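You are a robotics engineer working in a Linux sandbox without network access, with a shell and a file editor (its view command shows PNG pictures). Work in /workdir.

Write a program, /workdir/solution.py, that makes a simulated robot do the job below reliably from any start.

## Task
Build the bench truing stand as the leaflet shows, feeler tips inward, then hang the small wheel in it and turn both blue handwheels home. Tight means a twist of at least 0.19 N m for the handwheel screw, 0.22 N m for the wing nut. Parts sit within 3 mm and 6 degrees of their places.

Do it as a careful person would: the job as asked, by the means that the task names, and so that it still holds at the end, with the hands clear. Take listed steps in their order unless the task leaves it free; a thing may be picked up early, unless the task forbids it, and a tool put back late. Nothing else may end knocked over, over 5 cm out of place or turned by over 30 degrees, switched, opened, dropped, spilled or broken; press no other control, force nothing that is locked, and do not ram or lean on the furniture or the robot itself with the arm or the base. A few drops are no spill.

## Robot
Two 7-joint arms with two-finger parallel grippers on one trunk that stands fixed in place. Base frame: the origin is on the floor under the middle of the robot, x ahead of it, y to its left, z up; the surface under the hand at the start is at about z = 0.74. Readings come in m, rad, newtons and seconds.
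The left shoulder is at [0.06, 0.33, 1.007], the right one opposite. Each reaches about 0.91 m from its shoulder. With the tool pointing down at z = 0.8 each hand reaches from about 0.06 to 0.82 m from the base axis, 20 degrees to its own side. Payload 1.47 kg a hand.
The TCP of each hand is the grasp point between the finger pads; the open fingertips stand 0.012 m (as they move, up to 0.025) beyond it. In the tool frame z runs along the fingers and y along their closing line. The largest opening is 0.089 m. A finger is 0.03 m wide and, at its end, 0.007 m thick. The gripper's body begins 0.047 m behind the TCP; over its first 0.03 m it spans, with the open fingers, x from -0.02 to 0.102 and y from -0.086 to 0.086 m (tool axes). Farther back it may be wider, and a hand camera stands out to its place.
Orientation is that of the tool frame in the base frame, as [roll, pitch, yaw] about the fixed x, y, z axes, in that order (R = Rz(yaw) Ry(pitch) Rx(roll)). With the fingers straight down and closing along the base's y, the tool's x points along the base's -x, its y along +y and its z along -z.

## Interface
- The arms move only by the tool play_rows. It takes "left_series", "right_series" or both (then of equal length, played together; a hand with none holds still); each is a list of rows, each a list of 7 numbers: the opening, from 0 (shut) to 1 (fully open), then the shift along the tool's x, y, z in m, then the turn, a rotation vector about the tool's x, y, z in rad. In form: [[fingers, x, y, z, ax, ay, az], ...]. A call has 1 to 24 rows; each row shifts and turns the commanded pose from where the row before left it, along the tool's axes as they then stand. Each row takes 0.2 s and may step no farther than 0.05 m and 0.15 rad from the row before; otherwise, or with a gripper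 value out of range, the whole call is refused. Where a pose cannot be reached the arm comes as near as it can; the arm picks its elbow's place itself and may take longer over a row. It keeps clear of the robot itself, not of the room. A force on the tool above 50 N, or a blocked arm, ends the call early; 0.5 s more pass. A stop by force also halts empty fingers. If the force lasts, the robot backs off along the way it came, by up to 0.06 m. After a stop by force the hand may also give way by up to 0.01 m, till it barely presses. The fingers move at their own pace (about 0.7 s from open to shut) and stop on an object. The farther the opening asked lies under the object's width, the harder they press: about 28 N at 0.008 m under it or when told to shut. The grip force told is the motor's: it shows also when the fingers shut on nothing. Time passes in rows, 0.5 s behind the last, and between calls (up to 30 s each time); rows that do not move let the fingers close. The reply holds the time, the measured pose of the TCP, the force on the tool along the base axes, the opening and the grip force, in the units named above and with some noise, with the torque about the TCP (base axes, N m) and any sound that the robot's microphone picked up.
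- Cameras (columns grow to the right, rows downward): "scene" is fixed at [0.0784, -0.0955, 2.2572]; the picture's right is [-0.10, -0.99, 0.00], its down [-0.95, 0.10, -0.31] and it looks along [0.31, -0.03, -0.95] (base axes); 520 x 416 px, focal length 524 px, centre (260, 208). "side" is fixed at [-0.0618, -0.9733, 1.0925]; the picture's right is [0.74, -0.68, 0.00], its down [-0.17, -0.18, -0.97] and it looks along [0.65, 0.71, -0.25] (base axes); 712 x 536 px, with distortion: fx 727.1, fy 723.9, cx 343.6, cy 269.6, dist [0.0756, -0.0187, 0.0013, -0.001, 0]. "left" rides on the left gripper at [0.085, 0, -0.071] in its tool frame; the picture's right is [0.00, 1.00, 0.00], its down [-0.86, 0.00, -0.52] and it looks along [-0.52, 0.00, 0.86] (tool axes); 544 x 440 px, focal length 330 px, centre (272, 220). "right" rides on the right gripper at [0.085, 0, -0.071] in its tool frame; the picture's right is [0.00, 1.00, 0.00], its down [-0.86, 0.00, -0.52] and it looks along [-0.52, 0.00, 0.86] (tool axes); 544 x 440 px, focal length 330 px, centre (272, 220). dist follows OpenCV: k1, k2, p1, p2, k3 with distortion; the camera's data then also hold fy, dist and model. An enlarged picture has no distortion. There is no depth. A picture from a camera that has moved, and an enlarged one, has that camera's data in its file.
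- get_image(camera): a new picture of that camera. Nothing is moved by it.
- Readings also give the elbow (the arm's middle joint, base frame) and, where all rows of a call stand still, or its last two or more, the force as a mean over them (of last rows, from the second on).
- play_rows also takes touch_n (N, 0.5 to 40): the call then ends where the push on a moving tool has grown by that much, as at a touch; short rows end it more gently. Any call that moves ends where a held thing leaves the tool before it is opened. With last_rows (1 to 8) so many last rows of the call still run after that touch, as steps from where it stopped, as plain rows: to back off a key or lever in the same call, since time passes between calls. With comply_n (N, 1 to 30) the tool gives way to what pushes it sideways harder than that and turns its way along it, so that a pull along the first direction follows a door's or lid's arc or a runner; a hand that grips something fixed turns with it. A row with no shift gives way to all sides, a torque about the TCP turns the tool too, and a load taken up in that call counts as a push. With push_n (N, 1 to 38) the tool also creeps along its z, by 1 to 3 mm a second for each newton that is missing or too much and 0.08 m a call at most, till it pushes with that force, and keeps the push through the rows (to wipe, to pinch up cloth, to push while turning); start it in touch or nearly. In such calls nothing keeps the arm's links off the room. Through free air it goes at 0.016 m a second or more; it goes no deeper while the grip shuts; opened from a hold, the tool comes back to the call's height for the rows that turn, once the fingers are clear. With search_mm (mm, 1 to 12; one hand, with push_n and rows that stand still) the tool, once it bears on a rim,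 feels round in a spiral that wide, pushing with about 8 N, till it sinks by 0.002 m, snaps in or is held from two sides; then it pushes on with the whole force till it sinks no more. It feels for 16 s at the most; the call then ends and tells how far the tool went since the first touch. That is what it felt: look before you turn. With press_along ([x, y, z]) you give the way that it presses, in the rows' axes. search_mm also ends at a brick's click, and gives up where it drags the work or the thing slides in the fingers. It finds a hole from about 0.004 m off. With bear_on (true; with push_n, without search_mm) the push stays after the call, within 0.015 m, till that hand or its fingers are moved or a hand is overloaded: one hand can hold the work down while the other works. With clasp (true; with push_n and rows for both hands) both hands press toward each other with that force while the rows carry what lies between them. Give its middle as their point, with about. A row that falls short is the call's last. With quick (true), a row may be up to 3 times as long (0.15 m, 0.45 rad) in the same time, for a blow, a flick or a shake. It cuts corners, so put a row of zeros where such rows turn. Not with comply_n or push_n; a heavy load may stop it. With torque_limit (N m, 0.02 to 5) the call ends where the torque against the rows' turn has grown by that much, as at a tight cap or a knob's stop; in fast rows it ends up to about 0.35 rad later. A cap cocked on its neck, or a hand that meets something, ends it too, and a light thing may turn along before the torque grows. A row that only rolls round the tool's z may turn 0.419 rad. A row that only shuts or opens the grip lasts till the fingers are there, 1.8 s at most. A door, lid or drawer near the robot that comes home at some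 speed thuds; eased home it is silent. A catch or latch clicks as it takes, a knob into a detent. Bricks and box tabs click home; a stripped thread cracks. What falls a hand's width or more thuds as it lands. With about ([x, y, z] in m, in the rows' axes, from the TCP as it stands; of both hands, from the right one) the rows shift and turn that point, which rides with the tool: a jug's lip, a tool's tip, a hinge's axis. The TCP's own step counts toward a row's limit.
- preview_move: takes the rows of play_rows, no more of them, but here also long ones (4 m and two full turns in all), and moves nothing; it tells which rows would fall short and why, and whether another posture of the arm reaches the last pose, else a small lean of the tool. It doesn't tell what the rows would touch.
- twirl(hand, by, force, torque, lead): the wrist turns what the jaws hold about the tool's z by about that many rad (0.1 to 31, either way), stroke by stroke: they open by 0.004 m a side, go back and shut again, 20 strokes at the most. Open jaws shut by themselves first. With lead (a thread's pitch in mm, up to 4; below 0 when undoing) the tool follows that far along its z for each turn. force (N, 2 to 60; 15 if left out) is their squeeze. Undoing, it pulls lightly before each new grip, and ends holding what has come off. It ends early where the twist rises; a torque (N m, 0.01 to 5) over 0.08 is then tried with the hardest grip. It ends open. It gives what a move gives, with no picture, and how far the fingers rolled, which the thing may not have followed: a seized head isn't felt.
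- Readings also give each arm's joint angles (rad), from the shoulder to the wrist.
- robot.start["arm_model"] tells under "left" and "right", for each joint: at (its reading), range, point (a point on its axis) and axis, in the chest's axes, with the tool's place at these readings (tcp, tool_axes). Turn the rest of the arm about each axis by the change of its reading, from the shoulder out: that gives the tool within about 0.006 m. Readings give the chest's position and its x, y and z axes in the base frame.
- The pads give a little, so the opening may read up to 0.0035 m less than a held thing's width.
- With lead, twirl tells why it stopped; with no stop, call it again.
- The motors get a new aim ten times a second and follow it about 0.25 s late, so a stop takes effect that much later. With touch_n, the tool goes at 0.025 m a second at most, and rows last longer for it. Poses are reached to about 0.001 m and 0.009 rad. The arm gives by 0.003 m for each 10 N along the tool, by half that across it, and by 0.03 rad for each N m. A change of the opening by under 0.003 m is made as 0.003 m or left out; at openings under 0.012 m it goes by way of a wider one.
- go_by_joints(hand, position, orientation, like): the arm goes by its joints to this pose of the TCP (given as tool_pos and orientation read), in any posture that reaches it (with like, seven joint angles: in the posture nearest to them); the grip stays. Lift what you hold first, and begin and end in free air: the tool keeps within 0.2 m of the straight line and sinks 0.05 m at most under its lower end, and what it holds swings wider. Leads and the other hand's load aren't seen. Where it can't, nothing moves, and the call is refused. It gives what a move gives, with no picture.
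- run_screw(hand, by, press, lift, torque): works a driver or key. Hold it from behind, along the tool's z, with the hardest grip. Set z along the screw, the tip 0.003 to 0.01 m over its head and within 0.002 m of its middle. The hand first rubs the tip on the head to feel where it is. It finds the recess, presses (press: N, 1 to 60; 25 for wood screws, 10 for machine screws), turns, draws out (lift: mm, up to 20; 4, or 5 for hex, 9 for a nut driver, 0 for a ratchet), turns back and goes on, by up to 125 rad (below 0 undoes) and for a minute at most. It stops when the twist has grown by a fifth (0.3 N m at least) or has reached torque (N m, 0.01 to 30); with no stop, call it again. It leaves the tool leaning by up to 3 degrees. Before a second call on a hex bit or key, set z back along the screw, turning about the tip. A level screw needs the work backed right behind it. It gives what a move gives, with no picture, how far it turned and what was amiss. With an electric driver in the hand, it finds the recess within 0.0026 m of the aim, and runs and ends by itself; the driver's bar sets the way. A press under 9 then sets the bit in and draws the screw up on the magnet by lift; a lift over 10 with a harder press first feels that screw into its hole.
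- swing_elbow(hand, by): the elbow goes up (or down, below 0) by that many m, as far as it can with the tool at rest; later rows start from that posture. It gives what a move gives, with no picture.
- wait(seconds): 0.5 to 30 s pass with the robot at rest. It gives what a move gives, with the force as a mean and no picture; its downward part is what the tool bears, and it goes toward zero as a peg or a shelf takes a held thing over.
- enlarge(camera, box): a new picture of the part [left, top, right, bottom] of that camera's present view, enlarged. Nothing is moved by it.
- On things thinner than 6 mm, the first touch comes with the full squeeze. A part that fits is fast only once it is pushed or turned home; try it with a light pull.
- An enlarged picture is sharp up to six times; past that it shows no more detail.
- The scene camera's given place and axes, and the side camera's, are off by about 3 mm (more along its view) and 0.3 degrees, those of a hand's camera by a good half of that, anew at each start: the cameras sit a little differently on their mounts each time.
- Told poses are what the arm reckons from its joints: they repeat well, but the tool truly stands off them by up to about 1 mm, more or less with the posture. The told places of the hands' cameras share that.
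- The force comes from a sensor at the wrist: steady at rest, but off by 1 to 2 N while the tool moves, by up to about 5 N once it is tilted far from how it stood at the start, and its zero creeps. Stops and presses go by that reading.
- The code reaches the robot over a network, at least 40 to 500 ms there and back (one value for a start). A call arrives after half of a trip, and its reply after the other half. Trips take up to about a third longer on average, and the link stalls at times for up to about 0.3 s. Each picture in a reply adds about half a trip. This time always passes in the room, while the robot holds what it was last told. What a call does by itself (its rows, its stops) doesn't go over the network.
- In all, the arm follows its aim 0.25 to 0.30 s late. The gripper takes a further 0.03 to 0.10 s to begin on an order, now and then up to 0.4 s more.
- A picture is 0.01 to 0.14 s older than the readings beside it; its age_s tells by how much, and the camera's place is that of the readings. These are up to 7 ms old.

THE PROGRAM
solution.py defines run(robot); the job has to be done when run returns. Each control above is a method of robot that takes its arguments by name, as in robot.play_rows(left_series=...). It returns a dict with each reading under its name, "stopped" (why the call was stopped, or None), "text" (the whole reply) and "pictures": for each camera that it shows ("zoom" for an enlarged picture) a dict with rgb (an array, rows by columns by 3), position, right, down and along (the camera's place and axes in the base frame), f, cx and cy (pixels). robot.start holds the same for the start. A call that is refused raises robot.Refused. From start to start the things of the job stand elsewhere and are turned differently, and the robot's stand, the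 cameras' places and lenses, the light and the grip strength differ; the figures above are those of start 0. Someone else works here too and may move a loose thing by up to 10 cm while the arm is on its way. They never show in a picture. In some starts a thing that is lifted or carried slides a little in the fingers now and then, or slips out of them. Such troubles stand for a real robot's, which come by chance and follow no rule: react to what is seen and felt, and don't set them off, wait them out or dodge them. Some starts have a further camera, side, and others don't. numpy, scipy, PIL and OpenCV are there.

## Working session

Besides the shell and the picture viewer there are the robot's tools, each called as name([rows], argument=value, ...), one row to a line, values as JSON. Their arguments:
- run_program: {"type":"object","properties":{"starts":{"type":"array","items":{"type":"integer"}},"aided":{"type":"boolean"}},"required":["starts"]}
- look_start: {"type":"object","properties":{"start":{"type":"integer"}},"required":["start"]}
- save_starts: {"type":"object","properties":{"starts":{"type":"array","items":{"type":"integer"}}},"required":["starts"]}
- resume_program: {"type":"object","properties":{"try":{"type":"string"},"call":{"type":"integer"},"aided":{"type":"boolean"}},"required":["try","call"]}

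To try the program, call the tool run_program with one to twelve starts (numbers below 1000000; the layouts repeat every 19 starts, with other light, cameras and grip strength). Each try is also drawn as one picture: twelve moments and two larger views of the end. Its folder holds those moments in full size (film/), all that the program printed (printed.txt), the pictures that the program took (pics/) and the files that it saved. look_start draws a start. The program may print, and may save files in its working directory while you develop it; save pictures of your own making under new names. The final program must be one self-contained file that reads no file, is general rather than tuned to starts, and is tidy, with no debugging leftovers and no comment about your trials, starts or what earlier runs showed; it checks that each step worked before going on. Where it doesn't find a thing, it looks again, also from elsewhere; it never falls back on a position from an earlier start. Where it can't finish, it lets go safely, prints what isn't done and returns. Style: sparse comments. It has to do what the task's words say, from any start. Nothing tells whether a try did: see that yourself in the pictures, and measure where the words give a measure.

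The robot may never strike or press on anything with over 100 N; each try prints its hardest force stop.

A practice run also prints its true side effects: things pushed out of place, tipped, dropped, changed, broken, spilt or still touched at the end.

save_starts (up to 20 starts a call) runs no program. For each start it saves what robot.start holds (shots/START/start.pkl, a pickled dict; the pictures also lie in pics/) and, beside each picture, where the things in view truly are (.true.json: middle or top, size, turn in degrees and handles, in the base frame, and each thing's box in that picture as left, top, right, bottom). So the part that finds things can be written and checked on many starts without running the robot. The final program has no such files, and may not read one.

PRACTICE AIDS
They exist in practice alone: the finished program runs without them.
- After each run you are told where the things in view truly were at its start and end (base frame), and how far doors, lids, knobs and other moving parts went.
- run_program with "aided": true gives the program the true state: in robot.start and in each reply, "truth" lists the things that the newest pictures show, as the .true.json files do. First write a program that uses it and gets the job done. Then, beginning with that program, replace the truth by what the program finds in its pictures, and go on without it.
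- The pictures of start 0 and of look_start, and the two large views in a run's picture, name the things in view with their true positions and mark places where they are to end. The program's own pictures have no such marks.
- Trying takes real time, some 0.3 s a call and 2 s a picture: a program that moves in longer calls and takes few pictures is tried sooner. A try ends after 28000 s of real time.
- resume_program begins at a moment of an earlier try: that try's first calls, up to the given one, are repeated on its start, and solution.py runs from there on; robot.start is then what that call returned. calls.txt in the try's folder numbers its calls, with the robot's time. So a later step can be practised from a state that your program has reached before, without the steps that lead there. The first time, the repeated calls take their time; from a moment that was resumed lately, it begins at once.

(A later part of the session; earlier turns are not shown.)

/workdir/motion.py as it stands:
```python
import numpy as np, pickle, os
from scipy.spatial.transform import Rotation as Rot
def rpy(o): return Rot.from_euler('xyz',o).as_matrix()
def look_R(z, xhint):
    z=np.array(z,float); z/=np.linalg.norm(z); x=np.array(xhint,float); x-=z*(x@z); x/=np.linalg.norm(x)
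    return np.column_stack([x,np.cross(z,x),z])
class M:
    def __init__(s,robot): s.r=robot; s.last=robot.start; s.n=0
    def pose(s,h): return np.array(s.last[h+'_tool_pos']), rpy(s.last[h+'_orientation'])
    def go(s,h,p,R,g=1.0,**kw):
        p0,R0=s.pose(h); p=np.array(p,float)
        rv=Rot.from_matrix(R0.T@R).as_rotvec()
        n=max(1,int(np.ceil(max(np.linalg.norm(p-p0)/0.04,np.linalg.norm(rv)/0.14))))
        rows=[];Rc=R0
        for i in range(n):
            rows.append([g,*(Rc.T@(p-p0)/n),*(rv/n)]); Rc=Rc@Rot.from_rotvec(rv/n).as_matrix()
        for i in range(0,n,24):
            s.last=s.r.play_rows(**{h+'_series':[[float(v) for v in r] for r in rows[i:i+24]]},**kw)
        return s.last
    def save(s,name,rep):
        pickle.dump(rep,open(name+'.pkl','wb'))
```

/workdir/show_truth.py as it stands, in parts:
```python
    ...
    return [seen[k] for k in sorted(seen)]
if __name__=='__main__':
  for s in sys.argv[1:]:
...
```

run_program(starts=[0], aided=true)

```text
start 0: the program ran to its end; ended at 3 s after 7 calls; force stops 0; side effects: none; picture: runs/002_start0/film.png
truly, at the start (base frame, m): stand base middle [0.55, -0.122, 0.762], turned -86.0 degrees; stand upright middle [0.65, -0.384, 0.823], turned -11.0 degrees; stand upright middle [0.713, 0.159, 0.823], turned -5.0 degrees; stud washer middle [0.715, -0.467, 0.759], turned -90.0 degrees; stud washer middle [0.66, -0.467, 0.759], turned -90.0 degrees; stud washer middle [0.605, -0.467, 0.759], turned -90.0 degrees; gauge bar middle [0.433, -0.578, 0.751], turned 152.0 degrees; rim feeler middle [0.541, -0.523, 0.785], turned 0.0 degrees; rim feeler middle [0.541, -0.467, 0.785], turned 0.0 degrees; small spoked wheel middle [0.72, 0.303, 0.858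], turned 157.0 degrees; wing nut middle [0.556, -0.398, 0.748], turned 99.0 degrees; wing nut middle [0.777, -0.415, 0.748], turned -34.0 degrees; wing nut middle [0.674, -0.585, 0.748], turned 49.0 degrees; handwheel screw middle [0.448, -0.412, 0.773], turned -169.0 degrees; handwheel screw middle [0.532, 0.197, 0.773], turned -15.0 degrees; screw cradle middle [0.448, -0.418, 0.758], turned -87.0 degrees
truly, at the end (base frame, m): stand base middle [0.55, -0.122, 0.762], turned -86.0 degrees; stand upright middle [0.65, -0.384, 0.823], turned -11.0 degrees; stand upright middle [0.713, 0.159, 0.823], turned -5.0 degrees; stud washer middle [0.715, -0.467, 0.759], turned -90.0 degrees; stud washer middle [0.66, -0.467, 0.759], turned -90.0 degrees; stud washer middle [0.605, -0.467, 0.759], turned -90.0 degrees; gauge bar middle [0.433, -0.578, 0.751], turned 152.0 degrees; rim feeler middle [0.541, -0.523, 0.785], turned 0.0 degrees; rim feeler middle [0.541, -0.467, 0.785], turned 0.0 degrees; small spoked wheel middle [0.72, 0.303, 0.858], turned 157.0 degrees; wing nut middle [0.556, -0.398, 0.748], turned 99.0 degrees; wing nut middle [0.777, -0.415, 0.748], turned -34.0 degrees; wing nut middle [0.674, -0.585, 0.748], turned 49.0 degrees; handwheel screw middle [0.448, -0.412, 0.773], turned -169.0 degrees; handwheel screw middle [0.532, 0.197, 0.773], turned -15.0 degrees; screw cradle middle [0.448, -0.418, 0.758], turned -87.0 degrees
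001, 0.0001, 1.0071]
chest axes: [[1.0, 0.0, 0.0], [0.0, 1.0, 0.0], [0.0, 0.0, 1.0]]
{'stopped': <class 'NoneType'>, 'text': <class 'str'>, 't': <class 'float'>, 'left_tool_pos': <class 'list'>, 'left_orientation': <class 'list'>, 'left_wrist_force': <class 'list'>, 'left_moment': <class 'list'>, 'left_finger_gap': <class 'float'>, 'left_grip_force': <class 'float'>, 'left_joint angles': <class 'list'>, 'left_elbow': <class 'list'>, 'right_tool_pos': <class 'list'>, 'right_orientation': <class 'list'>, 'right_wrist_force': <class 'list'>, 'right_moment': <class 'list'>, 'right_finger_gap': <class 'float'>, 'right_grip_force': <class 'float'>, 'right_joint angles': <class 'list'>, 'right_elbow': <class 'list'>, "left joints allow a turn about the tool's z of": <class 'list'>, 'chest position': <class 'list'>, 'chest axes': <class 'list'>, 'truth': <class 'list'>, 'pictures': <class 'dict'>} []
taken
['stopped', 'text', 'taken', 'truth', 'pictures']
1.30 times; it has an f, cx and cy of its own {'position': array([ 0.3904, -0.0799,  1.0387]), 'right': array([-4.0e-04,  1.0e+00,  3.6e-03]), 'down': array([ 0.4807, -0.003 ,  0.8769]), 'along': array([ 0.8769,  0.0022, -0.4807]), 'f': 427.2, 'cx': 274.6, 'cy': 285.0, 'age_s': 0.109, 'rgb': (440, 544, 3)}
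3.02 times; it has an f, cx and cy of its own {'position': array([ 0.3904, -0.0799,  1.0386]), 'right': array([-5.0e-04,  1.0e+00,  3.5e-03]), 'down': array([ 0.4808, -0.0029,  0.8769]), 'along': array([ 0.8769,  0.0022, -0.4808]), 'f': 996.8, 'cx': 519.8, 'cy': 612.9, 'age_s': 0.092, 'rgb': (440, 544, 3)}
3.02 times; it has an f, cx and cy of its own {'position': array([ 0.3904, -0.0798,  1.0386]), 'right': array([-5.0e-04,  1.0e+00,  3.5e-03]), 'down': array([ 0.4808, -0.0029,  0.8769]), 'along': array([ 0.8769,  0.0022, -0.4808]), 'f': 996.8, 'cx': 36.3, 'cy': 612.9, 'age_s': 0.099, 'rgb': (440, 544, 3)}
3.02 times; it has an f, cx and cy of its own {'position': array([ 0.3904, -0.0799,  1.0386]), 'right': array([-5.0e-04,  1.0e+00,  3.6e-03]), 'down': array([ 0.4809, -0.0029,  0.8769]), 'along': array([ 0.8769,  0.0022, -0.4809]), 'f': 996.8, 'cx': 519.8, 'cy': 280.4, 'age_s': 0.085, 'rgb': (440, 544, 3)}
3.02 times; it has an f, cx and cy of its own {'position': array([ 0.3904, -0.0799,  1.0386]), 'right': array([-5.0e-04,  1.0e+00,  3.6e-03]), 'down': array([ 0.4809, -0.0029,  0.8768]), 'along': array([ 0.8769,  0.0023, -0.4809]), 'f': 996.8, 'cx': 36.3, 'cy': 280.4, 'age_s': 0.082, 'rgb': (440, 544, 3)}
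```

```bash
cd /workdir; ls -R runs; head -c 3000 runs/002_start0/printed.txt | cut -c1-900; cat runs/002_start0/calls.txt
```

```text
runs:
002_start0

runs/002_start0:
calls.txt
film
film.png
pics
printed.txt
solution.py

runs/002_start0/film:
00_0s.png
01_0s.png
02_0s.png
03_0s.png
04_0s.png
05_0s.png
06_3s.png
07_3s.png
08_3s.png
09_3s.png
10_3s.png
11_3s.png

runs/002_start0/pics:
000_left.json
000_left.png
000_right.json
000_right.png
000_scene.json
000_scene.png
000_side.json
000_side.png
002_left.json
002_left.png
003_zoom.json
003_zoom.png
004_zoom.json
004_zoom.png
005_zoom.json
005_zoom.png
006_zoom.json
006_zoom.png
007_zoom.json
007_zoom.png
/workdir/runs/002_start0 ['Refused', '__class__', '__delattr__', '__dict__', '__dir__', '__doc__', '__eq__', '__firstlineno__', '__format__', '__ge__', '__getattr__', '__getattribute__', '__getstate__', '__gt__', '__hash__', '__init__', '__init_subclass__', '__le__', '__lt__', '__module__', '__ne__', '__new__', '__reduce__', '__reduce_ex__', '__repr__', '__setattr__', '__sizeof__', '__static_attributes__', '__str__', '__subclasshook__', '__weakref__', '_answer', '_n', 'start']
[{'name': 'stand base', 'centre': [0.55, -0.122, 0.762], 'size': [0.38, 0.22, 0.045], 'yaw': -86.0, 'tilt': 0, 'foot_top_z': [0.74, 0.785]}, {'name': 'stand upright', 'centre': [0.65, -0.384, 0.823], 'size': [0.166, 0.04, 0.125], 'yaw': -11.0, 'tilt': 90, 'foot_top_z': [0.74, 0.906]}, {'name': 'stand upright', 'centre': [0.713, 0.159, 0.823], 'size': [0.166, 0.04, 0.125], 'yaw': -5.0, 'tilt': 90, 'foot_top_z': [0.74, 0.906]}, {'name': 'stud washer', 'centre': [0.715, -0.467, 0.759], 'size': [0.024, 0.024, 0.002], 'yaw': -90.0, 'tilt': 0, 'foot_top_z': [0.758, 0.76]}, {'name': 'stud washer', 'centre': [0.66, -0.467, 0.759], 'size': [0.024, 0.024,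 0.002], 'yaw': -90.0, 'tilt': 0, 'foot_top_z': [0.758, 0.76]}, {'name': 'stud washer', 'centre': [0.605, -0.467, 0.759], 'size': [0.024, 0.024, 0.002], 'yaw': -90.0, 'tilt': 0, 'foot_top_z': [0.758, 0.76]}, {'name': 'gauge bar', 'centre': [0.433,
t: 1.5
left_tool_pos: [0.5001, -0.0805, 1.0211]
left_orientation: [3.136, 0.524, 3.14]
left_wrist_force: [0.0, 1.3, 1.0]
left_moment: [-0.17, 0.07, -0.1]
left_finger_gap: 0.0888
left_grip_force: 0.0
left_joint angles: [0.696
1 1.5 s play_rows
2 1.7 s get_image
3 1.9 s enlarge
4 2.2 s enlarge
5 2.4 s enlarge
6 2.6 s enlarge
7 2.9 s enlarge
```

View /workdir/runs/002_start0/film.png

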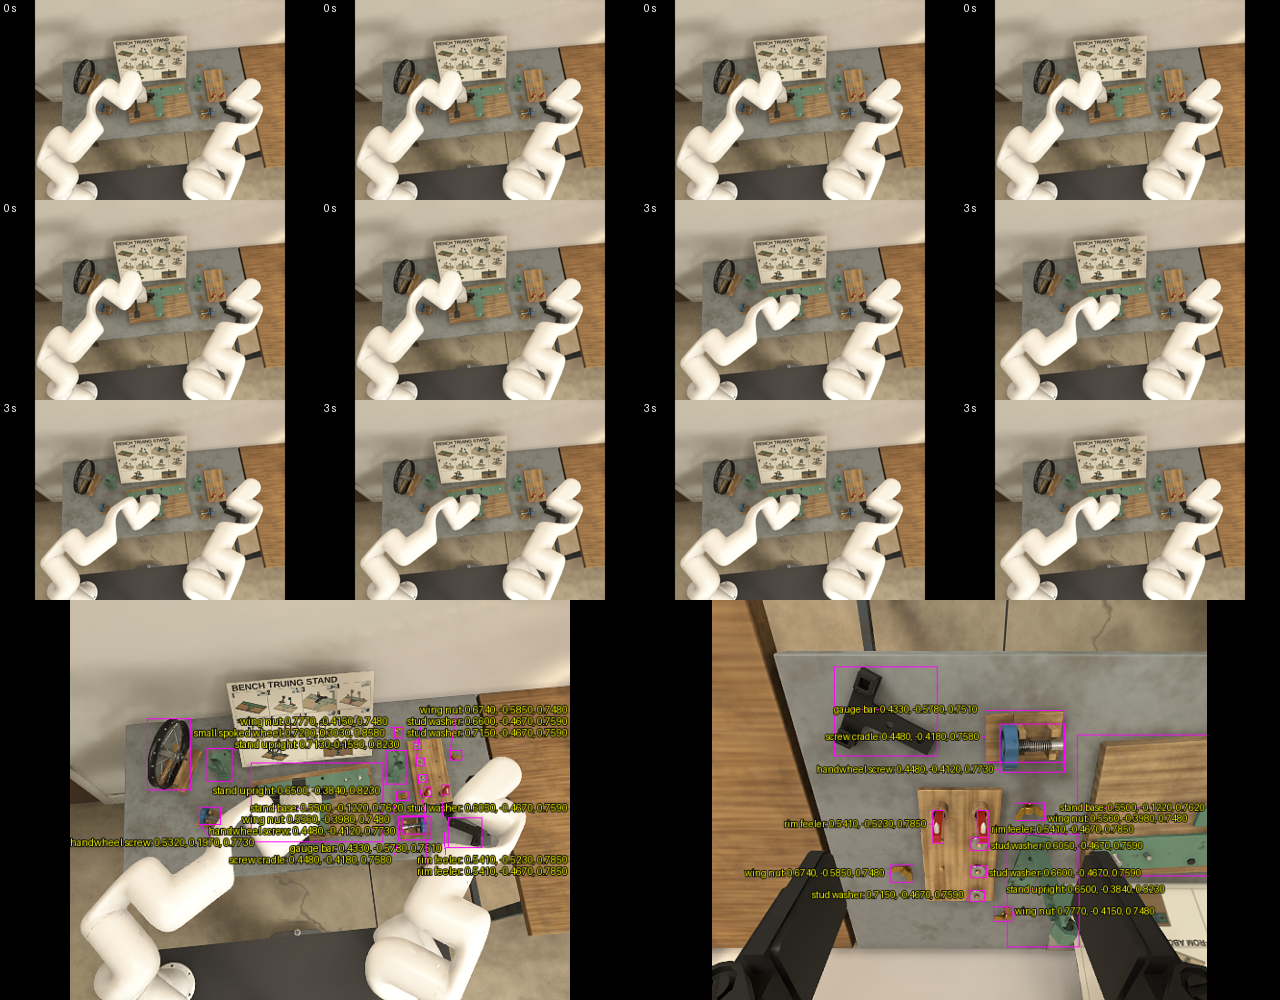

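```bash
cd /workdir; cat > mont.py <<'E'
import cv2,sys,numpy as np,os
def mont(files,out,cols=3,rot=False,scale=1.0,label=True):
    ims=[]
    for f in files:
        i=cv2.imread(f) if isinstance(f,str) else f
        if rot: i=i[::-1,::-1].copy()
        if scale!=1: i=cv2.resize(i,None,fx=scale,fy=scale,interpolation=cv2.INTER_CUBIC if scale>1 else cv2.INTER_AREA)
        i=i.copy()
        if label and isinstance(f,str): cv2.putText(i,os.path.basename(f)[:-4],(3,14),0,0.45,(0,255,255),1)
        ims.append(i)
    h=max(i.shape[0] for i in ims); w=max(i.shape[1] for i in ims)
    rows=-(-len(ims)//cols); o=np.zeros((rows*h,min(cols,len(ims))*w,3),np.uint8)
    for k,i in enumerate(ims): o[k//cols*h:k//cols*h+i.shape[0],k%cols*w:k%cols*w+i.shape[1]]=i
    cv2.imwrite(out,o)
if __name__=='__main__':
    a=sys.argv[1:]; kw={}
    while '=' in a[0]:
        k,v=a.pop(0).split('='); kw[k]=eval(v)
    mont(a,kw.pop('out','/tmp/m.png'),**kw)
E
python3 mont.py rot=1 runs/002_start0/pics/00[2-7]*.png
```

```text
(no output)
```

View /tmp/m.png

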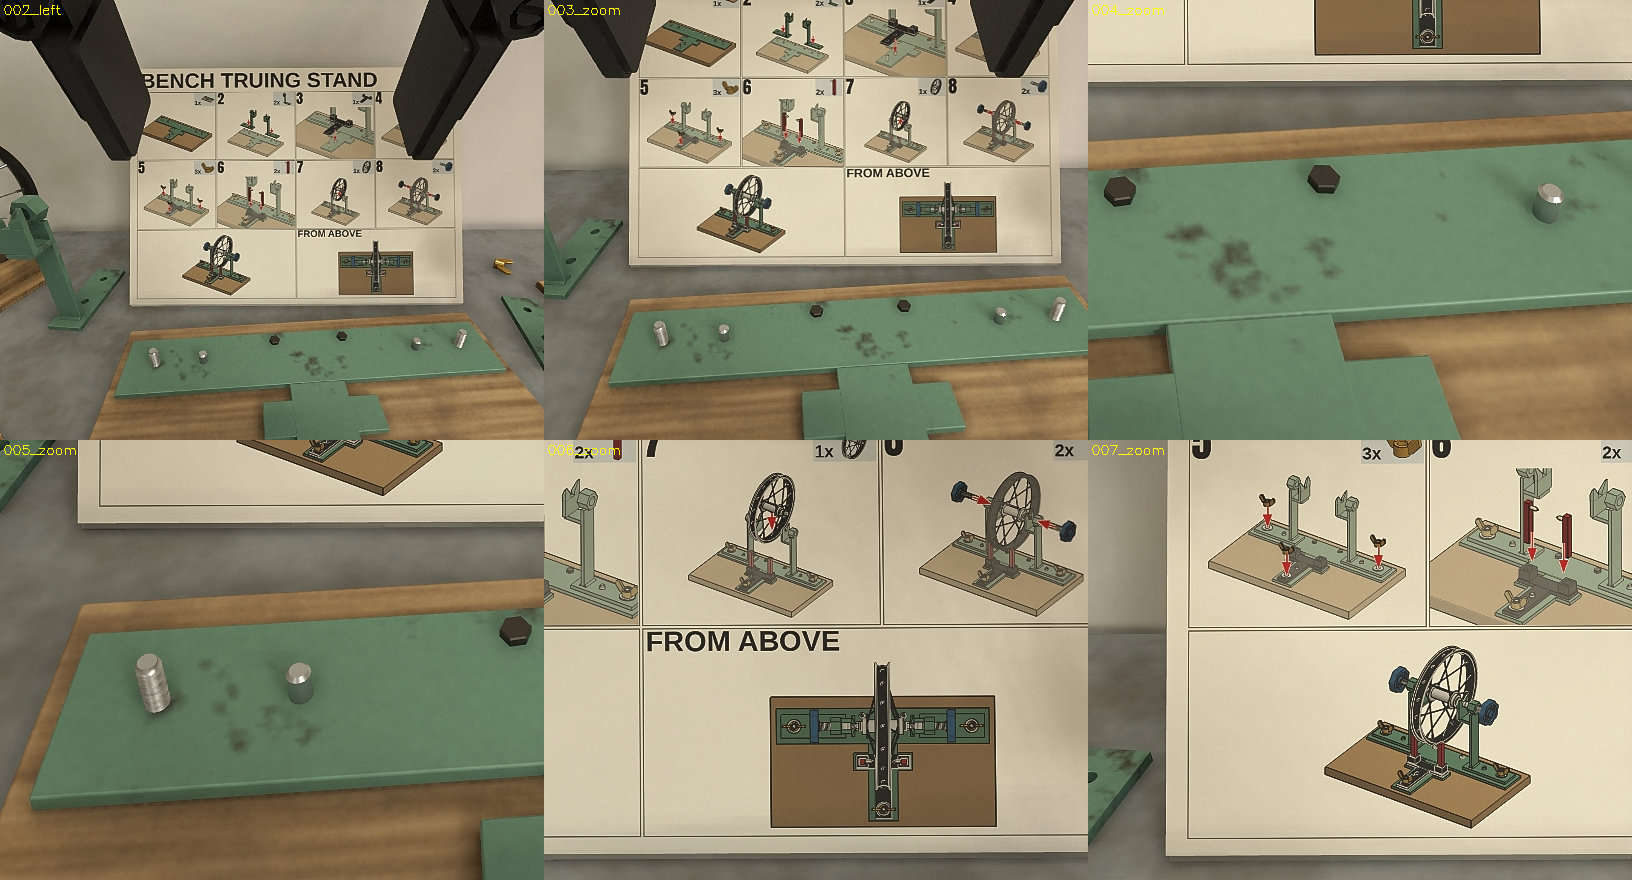

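```bash
cd /workdir; cat >> motion.py <<'E'
def cam_pose(campos, target, xhint):
    """tool pose which puts the hand camera at campos looking at target; xhint ~ tool x direction"""
    a=np.array(target,float)-campos; a/=np.linalg.norm(a)
    x=np.array(xhint,float); x-=a*(x@a); x/=np.linalg.norm(x)   # picture up
    C=np.column_stack([np.cross(-x,a),-x,a])
    T=np.column_stack([[0,1,0],[-0.8553,0,-0.518],[-0.518,0,0.8553]])
    R=C@T.T
    u,_,v=np.linalg.svd(R); R=u@v
    return np.array(campos)-R@[0.085,0,-0.071],R
def proj(c,P):
    d=np.array(P,float)-c['position']; z=d@c['along']
    return np.stack([c['cx']+c['f']*(d@c['right'])/z, c['cy']+c['f']*(d@c['down'])/z],-1)
def zoom(robot,cam,c,P,k):
    u,v=proj(c,P); H,W=c['rgb'].shape[:2]; w,h=W/k/2,H/k/2
    u=min(max(u,w),W-w); v=min(max(v,h),H-h)
    return robot.enlarge(camera=cam,box=[int(round(x)) for x in (u-w,v-h,u+w,v+h)])
E
cat > solution.py <<'E'
import sys; sys.path.insert(0,'/workdir')
from motion import *
def run(robot):
    m=M(robot)
    r=m.go('left',[0.56,-0.10,1.03],look_R([0.6,0,-0.8],[-1,0,0]),g=1)
    print(r['text'])
    r=robot.get_image(camera='left')
    c=r['pictures']['left']
    for v in (270,190):
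      for u in (120,220,320,420):
        robot.enlarge(camera='left',box=[u-60,v-48,u+60,v+48])
    r=m.go('left',[0.56,-0.10,1.08],look_R([0.75,0,-0.66],[-1,0,0]),g=1)
    r=robot.get_image(camera='left')
    for u in (130,225,320,415):
        robot.enlarge(camera='left',box=[u-60,235-48,u+60,235+48])
E
```

```text
(no output)
```

run_program(starts=[0], aided=true)

```text
start 0: the program ran to its end; ended at 7 s after 16 calls; force stops 0; side effects: none; picture: runs/003_start0/film.png
truly, at the start (base frame, m): stand base middle [0.55, -0.122, 0.762], turned -86.0 degrees; stand upright middle [0.65, -0.384, 0.823], turned -11.0 degrees; stand upright middle [0.713, 0.159, 0.823], turned -5.0 degrees; stud washer middle [0.715, -0.467, 0.759], turned -90.0 degrees; stud washer middle [0.66, -0.467, 0.759], turned -90.0 degrees; stud washer middle [0.605, -0.467, 0.759], turned -90.0 degrees; gauge bar middle [0.433, -0.578, 0.751], turned 152.0 degrees; rim feeler middle [0.541, -0.523, 0.785], turned 0.0 degrees; rim feeler middle [0.541, -0.467, 0.785], turned 0.0 degrees; small spoked wheel middle [0.72, 0.303, 0.858], turned 157.0 degrees; wing nut middle [0.556, -0.398, 0.748], turned 99.0 degrees; wing nut middle [0.777, -0.415, 0.748], turned -34.0 degrees; wing nut middle [0.674, -0.585, 0.748], turned 49.0 degrees; handwheel screw middle [0.448, -0.412, 0.773], turned -169.0 degrees; handwheel screw middle [0.532, 0.197, 0.773], turned -15.0 degrees; screw cradle middle [0.448, -0.418, 0.758], turned -87.0 degrees
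truly, at the end (base frame, m): stand base middle [0.55, -0.122, 0.762], turned -86.0 degrees; stand upright middle [0.65, -0.384, 0.823], turned -11.0 degrees; stand upright middle [0.713, 0.159, 0.823], turned -5.0 degrees; stud washer middle [0.715, -0.467, 0.759], turned -90.0 degrees; stud washer middle [0.66, -0.467, 0.759], turned -90.0 degrees; stud washer middle [0.605, -0.467, 0.759], turned -90.0 degrees; gauge bar middle [0.433, -0.578, 0.751], turned 152.0 degrees; rim feeler middle [0.541, -0.523, 0.785], turned 0.0 degrees; rim feeler middle [0.541, -0.467, 0.785], turned 0.0 degrees; small spoked wheel middle [0.72, 0.303, 0.858], turned 157.0 degrees; wing nut middle [0.556, -0.398, 0.748], turned 99.0 degrees; wing nut middle [0.777, -0.415, 0.748], turned -34.0 degrees; wing nut middle [0.674, -0.585, 0.748], turned 49.0 degrees; handwheel screw middle [0.448, -0.412, 0.773], turned -169.0 degrees; handwheel screw middle [0.532, 0.197, 0.773], turned -15.0 degrees; screw cradle middle [0.448, -0.418, 0.758], turned -87.0 degrees
t: 1.9
left_tool_pos: [0.5597, -0.1, 1.0295]
left_orientation: [3.14, 0.644, 3.141]
left_wrist_force: [0.4, 1.4, 0.3]
left_moment: [-0.15, 0.08, -0.13]
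left_finger_gap: 0.0888
left_grip_force: 0.0
left_joint angles: [0.73, 0.319, 0.119, 1.641, -0.695, 0.843, -1.925]
left_elbow: [0.161, 0.231, 1.2689]
right_tool_pos: [0.4064, -0.4963, 1.0313]
right_orientation: [-3.14, 0.003, 3.14]
right_wrist_force: [-0.4, -0.2, 0.3]
right_moment: [0.02, -0.06, 0.0]
right_finger_gap: 0.0888
right_grip_force: 0.0
right_joint angles: [-1.196, -0.414, 0.63, 2.176, 0.248, 1.309, 2.471]
right_elbow: [0.06, -0.2451, 1.292]
left joints allow a turn about the tool's z of: [1.222, -5.934]
chest position: [0.0, -0.0, 1.0071]
chest axes: [[1.0, -0.0001, 0.0], [0.0001, 1.0, 0.0], [0.0, 0.0, 1.0]]
```

```bash
cd /workdir; d=$(ls -d runs/* | tail -1); echo $d; head -20 $d/printed.txt; python3 mont.py rot=1 cols=4 $(ls $d/pics/*.png | grep -v 000_)
```

```text
runs/003_start0
t: 1.9
left_tool_pos: [0.5597, -0.1, 1.0295]
left_orientation: [3.14, 0.644, 3.141]
left_wrist_force: [0.4, 1.4, 0.3]
left_moment: [-0.15, 0.08, -0.13]
left_finger_gap: 0.0888
left_grip_force: 0.0
left_joint angles: [0.73, 0.319, 0.119, 1.641, -0.695, 0.843, -1.925]
left_elbow: [0.161, 0.231, 1.2689]
right_tool_pos: [0.4064, -0.4963, 1.0313]
right_orientation: [-3.14, 0.003, 3.14]
right_wrist_force: [-0.4, -0.2, 0.3]
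right_moment: [0.02, -0.06, 0.0]
right_finger_gap: 0.0888
right_grip_force: 0.0
right_joint angles: [-1.196, -0.414, 0.63, 2.176, 0.248, 1.309, 2.471]
right_elbow: [0.06, -0.2451, 1.292]
left joints allow a turn about the tool's z of: [1.222, -5.934]
chest position: [0.0, -0.0, 1.0071]
chest axes: [[1.0, -0.0001, 0.0], [0.0001, 1.0, 0.0], [0.0, 0.0, 1.0]]
```

View /tmp/m.png

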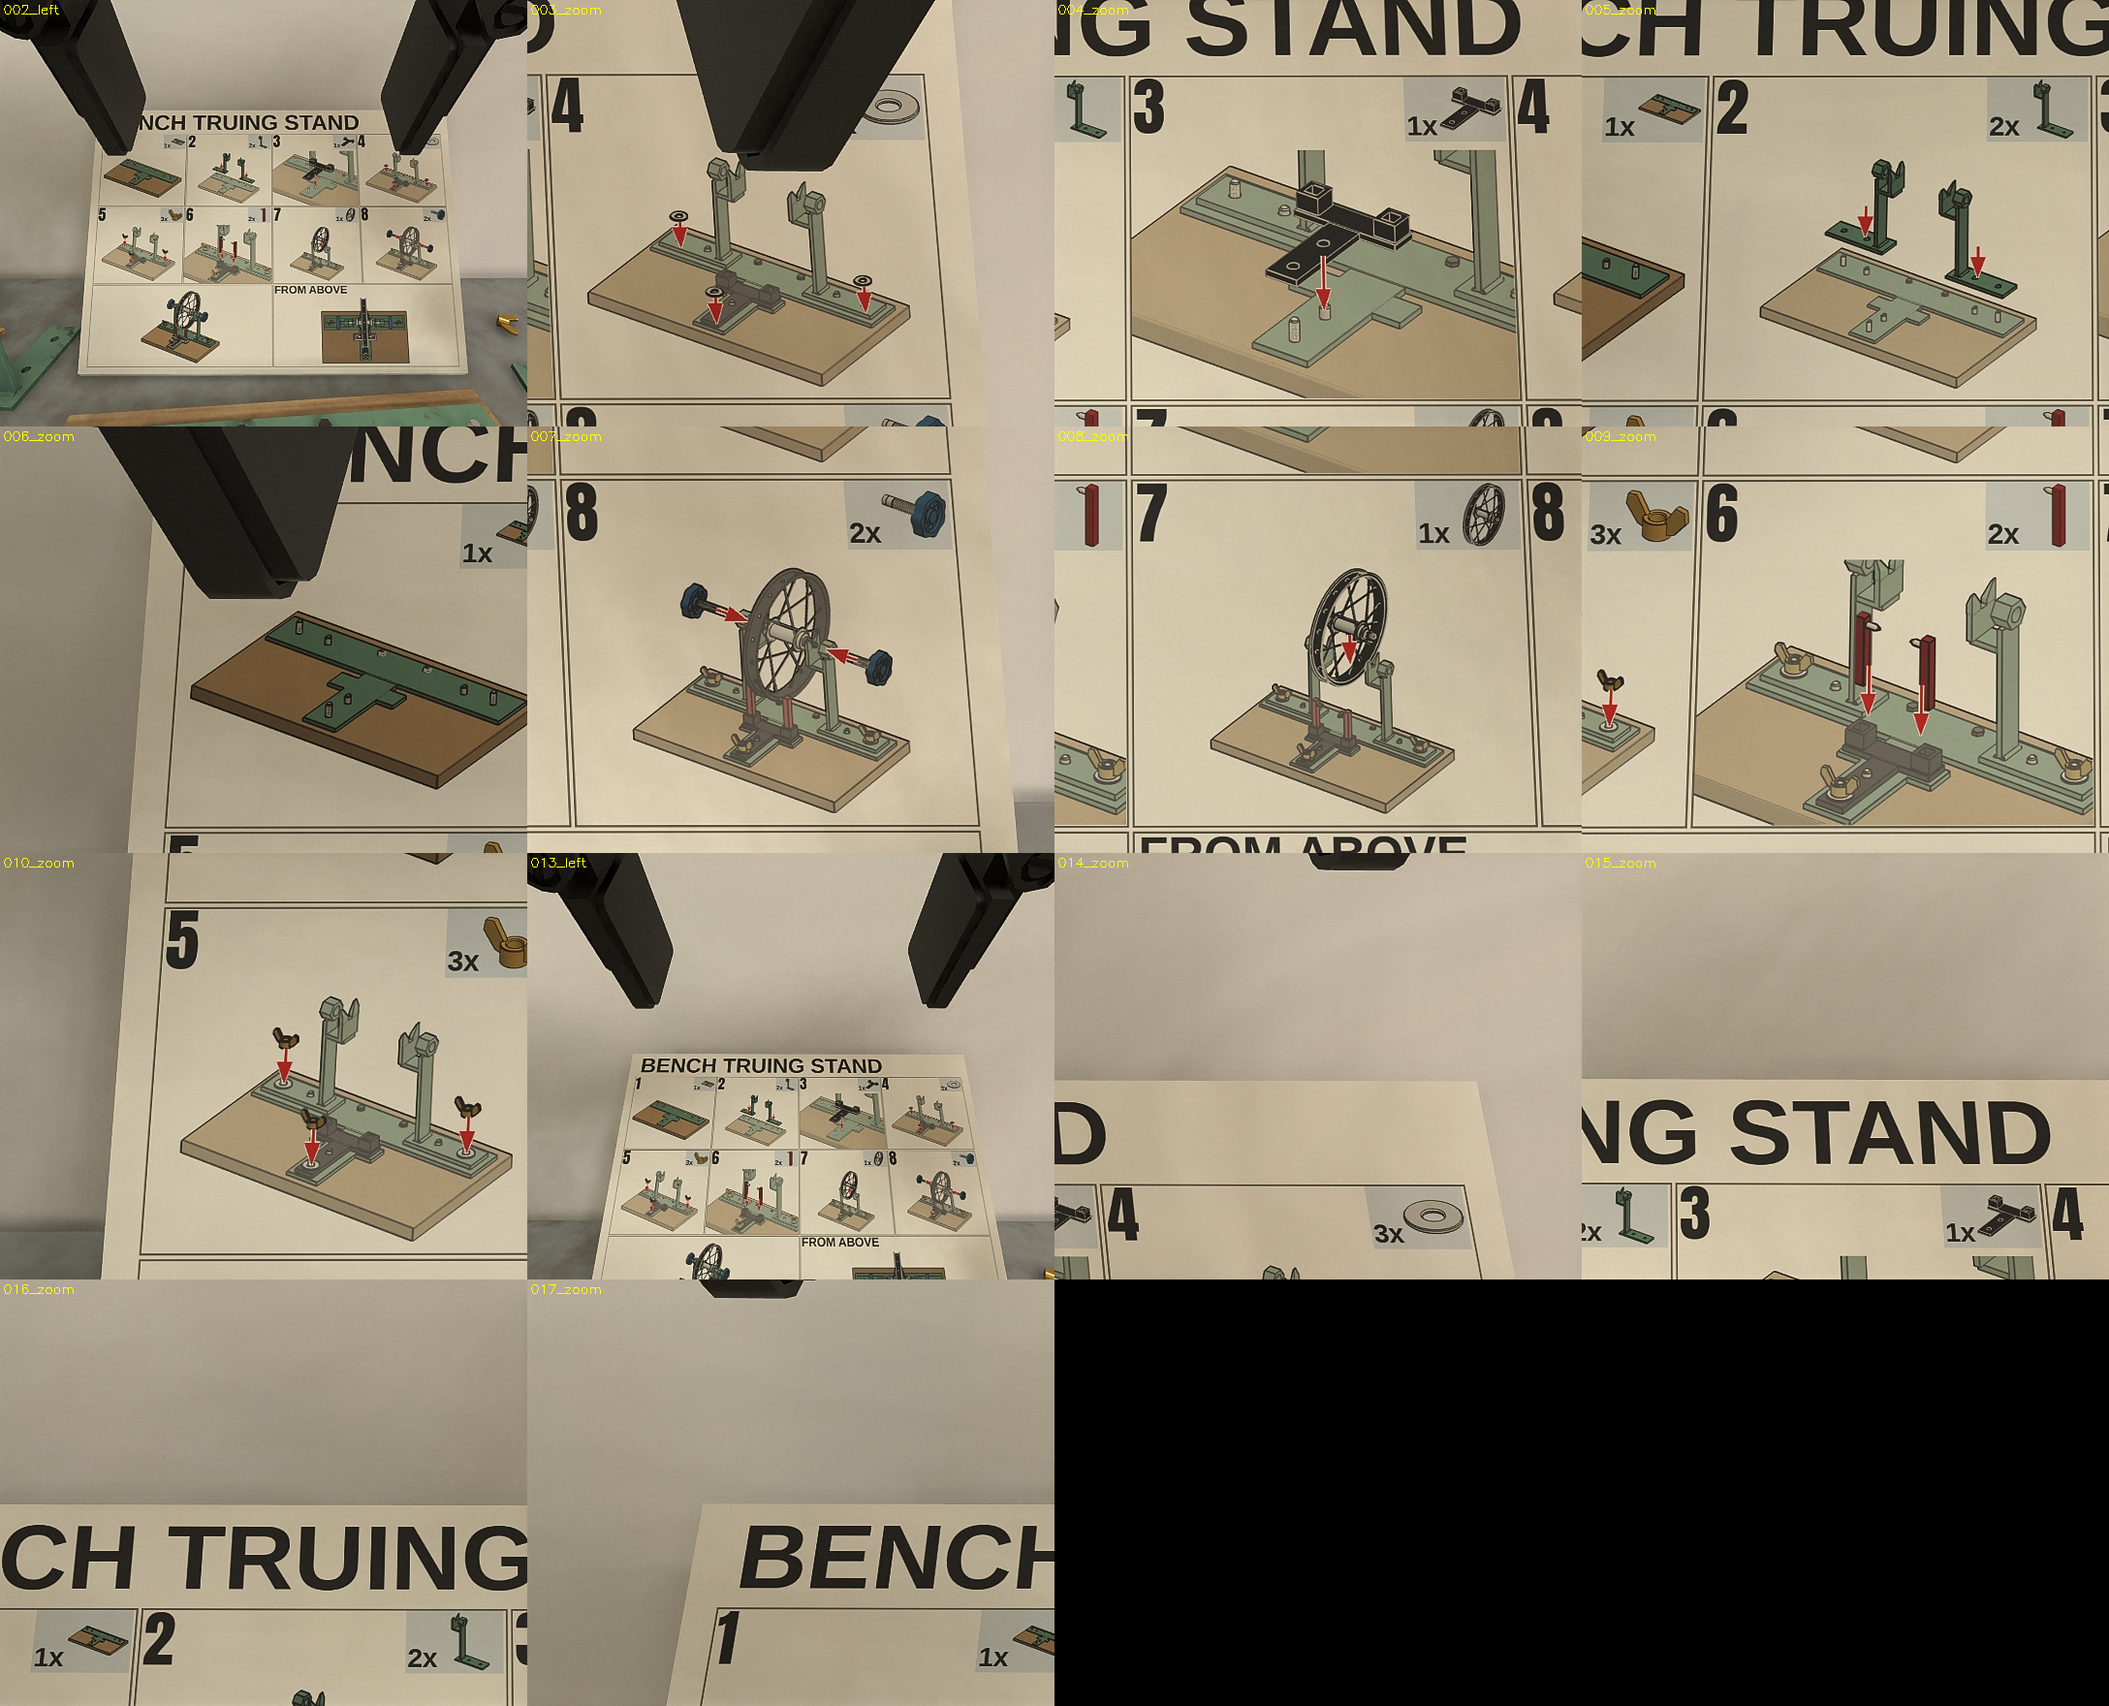

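```bash
cd /workdir; cat > solution.py <<'E'
import sys; sys.path.insert(0,'/workdir')
from motion import *
def run(robot):
    m=M(robot)
    def view(h,campos,target,xh,zs=()):
        p,R=cam_pose(np.array(campos,float),target,xh)
        r=m.go(h,p,R)
        print(h,campos,np.round(p,3),r[h+'_tool_pos'],r['stopped'], r[h+'_joint angles'])
        c=robot.get_image(camera=h)['pictures'][h]
        for P,k in zs: zoom(robot,h,c,P,k)
    up=[.65,-.384,.86]
    view('right',[.40,-.50,1.0],[.58,-.48,.76],[-1,0,0],[([.541,-.495,.785],3),([.605,-.467,.76],6),([.556,-.398,.748],6),([.448,-.412,.773],3),([.433,-.578,.751],2.2),([.674,-.585,.748],6)])
    view('right',[.42,-.60,1.02],[.60,-.42,.80],[-1,-1,0],[([.61,-.376,.88],4),([.65,-.384,.75],2.5),([.541,-.495,.785],3),([.556,-.398,.748],6),([.674,-.585,.748],6)])
    m.go('right',[.5,-.55,1.05],look_R([0,0,-1],[0,-1,0]))
    view('right',[.6,-.66,1.0],[.60,-.42,.80],[0,-1,0],[([.61,-.376,.88],4),([.65,-.384,.75],2.5),([.541,-.495,.785],3),([.556,-.398,.748],6),([.605,-.467,.76],6),([.448,-.412,.773],3)])
    view('left',[.45,.12,1.08],[.70,.25,.85],[-1,0,0],[([.66,.165,.88],4),([.72,.303,.858],1.6),([.72,.303,.858],3.5),([.532,.197,.773],3)])
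E
```

```text
(no output)
```

run_program(starts=[0], aided=true)

```text
start 0: the program ran to its end; ended at 17 s after 30 calls; force stops 0; side effects: none; picture: runs/004_start0/film.png
truly, at the start (base frame, m): stand base middle [0.55, -0.122, 0.762], turned -86.0 degrees; stand upright middle [0.65, -0.384, 0.823], turned -11.0 degrees; stand upright middle [0.713, 0.159, 0.823], turned -5.0 degrees; stud washer middle [0.715, -0.467, 0.759], turned -90.0 degrees; stud washer middle [0.66, -0.467, 0.759], turned -90.0 degrees; stud washer middle [0.605, -0.467, 0.759], turned -90.0 degrees; gauge bar middle [0.433, -0.578, 0.751], turned 152.0 degrees; rim feeler middle [0.541, -0.523, 0.785], turned 0.0 degrees; rim feeler middle [0.541, -0.467, 0.785], turned 0.0 degrees; small spoked wheel middle [0.72, 0.303, 0.858], turned 157.0 degrees; wing nut middle [0.556, -0.398, 0.748], turned 99.0 degrees; wing nut middle [0.777, -0.415, 0.748], turned -34.0 degrees; wing nut middle [0.674, -0.585, 0.748], turned 49.0 degrees; handwheel screw middle [0.448, -0.412, 0.773], turned -169.0 degrees; handwheel screw middle [0.532, 0.197, 0.773], turned -15.0 degrees; screw cradle middle [0.448, -0.418, 0.758], turned -87.0 degrees
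truly, at the end (base frame, m): stand base middle [0.55, -0.122, 0.762], turned -86.0 degrees; stand upright middle [0.65, -0.384, 0.823], turned -11.0 degrees; stand upright middle [0.713, 0.159, 0.823], turned -5.0 degrees; stud washer middle [0.715, -0.467, 0.759], turned -90.0 degrees; stud washer middle [0.66, -0.467, 0.759], turned -90.0 degrees; stud washer middle [0.605, -0.467, 0.759], turned -90.0 degrees; gauge bar middle [0.433, -0.578, 0.751], turned 152.0 degrees; rim feeler middle [0.541, -0.523, 0.785], turned 0.0 degrees; rim feeler middle [0.541, -0.467, 0.785], turned 0.0 degrees; small spoked wheel middle [0.72, 0.303, 0.858], turned 157.0 degrees; wing nut middle [0.556, -0.398, 0.748], turned 99.0 degrees; wing nut middle [0.777, -0.415, 0.748], turned -34.0 degrees; wing nut middle [0.674, -0.585, 0.748], turned 49.0 degrees; handwheel screw middle [0.448, -0.412, 0.773], turned -169.0 degrees; handwheel screw middle [0.532, 0.197, 0.773], turned -15.0 degrees; wing nut board middle [0.63, -0.495, 0.754], turned -90.0 degrees
right [0.4, -0.5, 1.0] [ 0.491 -0.495  0.938] [0.4916, -0.4955, 0.938] None [-1.19, -0.047, 0.768, 2.182, 0.18, 0.944, 2.623]
right [0.42, -0.6, 1.02] [ 0.493 -0.527  0.979] [0.4929, -0.5267, 0.9786] None [-1.182, -0.054, 0.614, 2.096, 0.398, 1.052, 1.6]
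right [0.6, -0.66, 1.0] [ 0.6   -0.557  0.961] [0.599, -0.5581, 0.9616] None [-0.976, 0.635, 0.681, 1.319, -0.075, 1.433, 1.22]
left [0.45, 0.12, 1.08] [0.548 0.145 1.035] [0.5485, 0.1458, 1.0355] None [0.513, 0.19, 0.089, 1.679, -0.562, 1.417, -2.463]
```

```bash
cd /workdir; d=$(ls -d runs/* | tail -1); echo $d; python3 mont.py rot=1 cols=4 $(ls $d/pics/*.png | grep -v 000_ | head -12); python3 mont.py rot=1 cols=4 "out='/tmp/m2.png'" $(ls $d/pics/*.png | grep -v 000_ | tail -n +14)
```

```text
runs/004_start0
```

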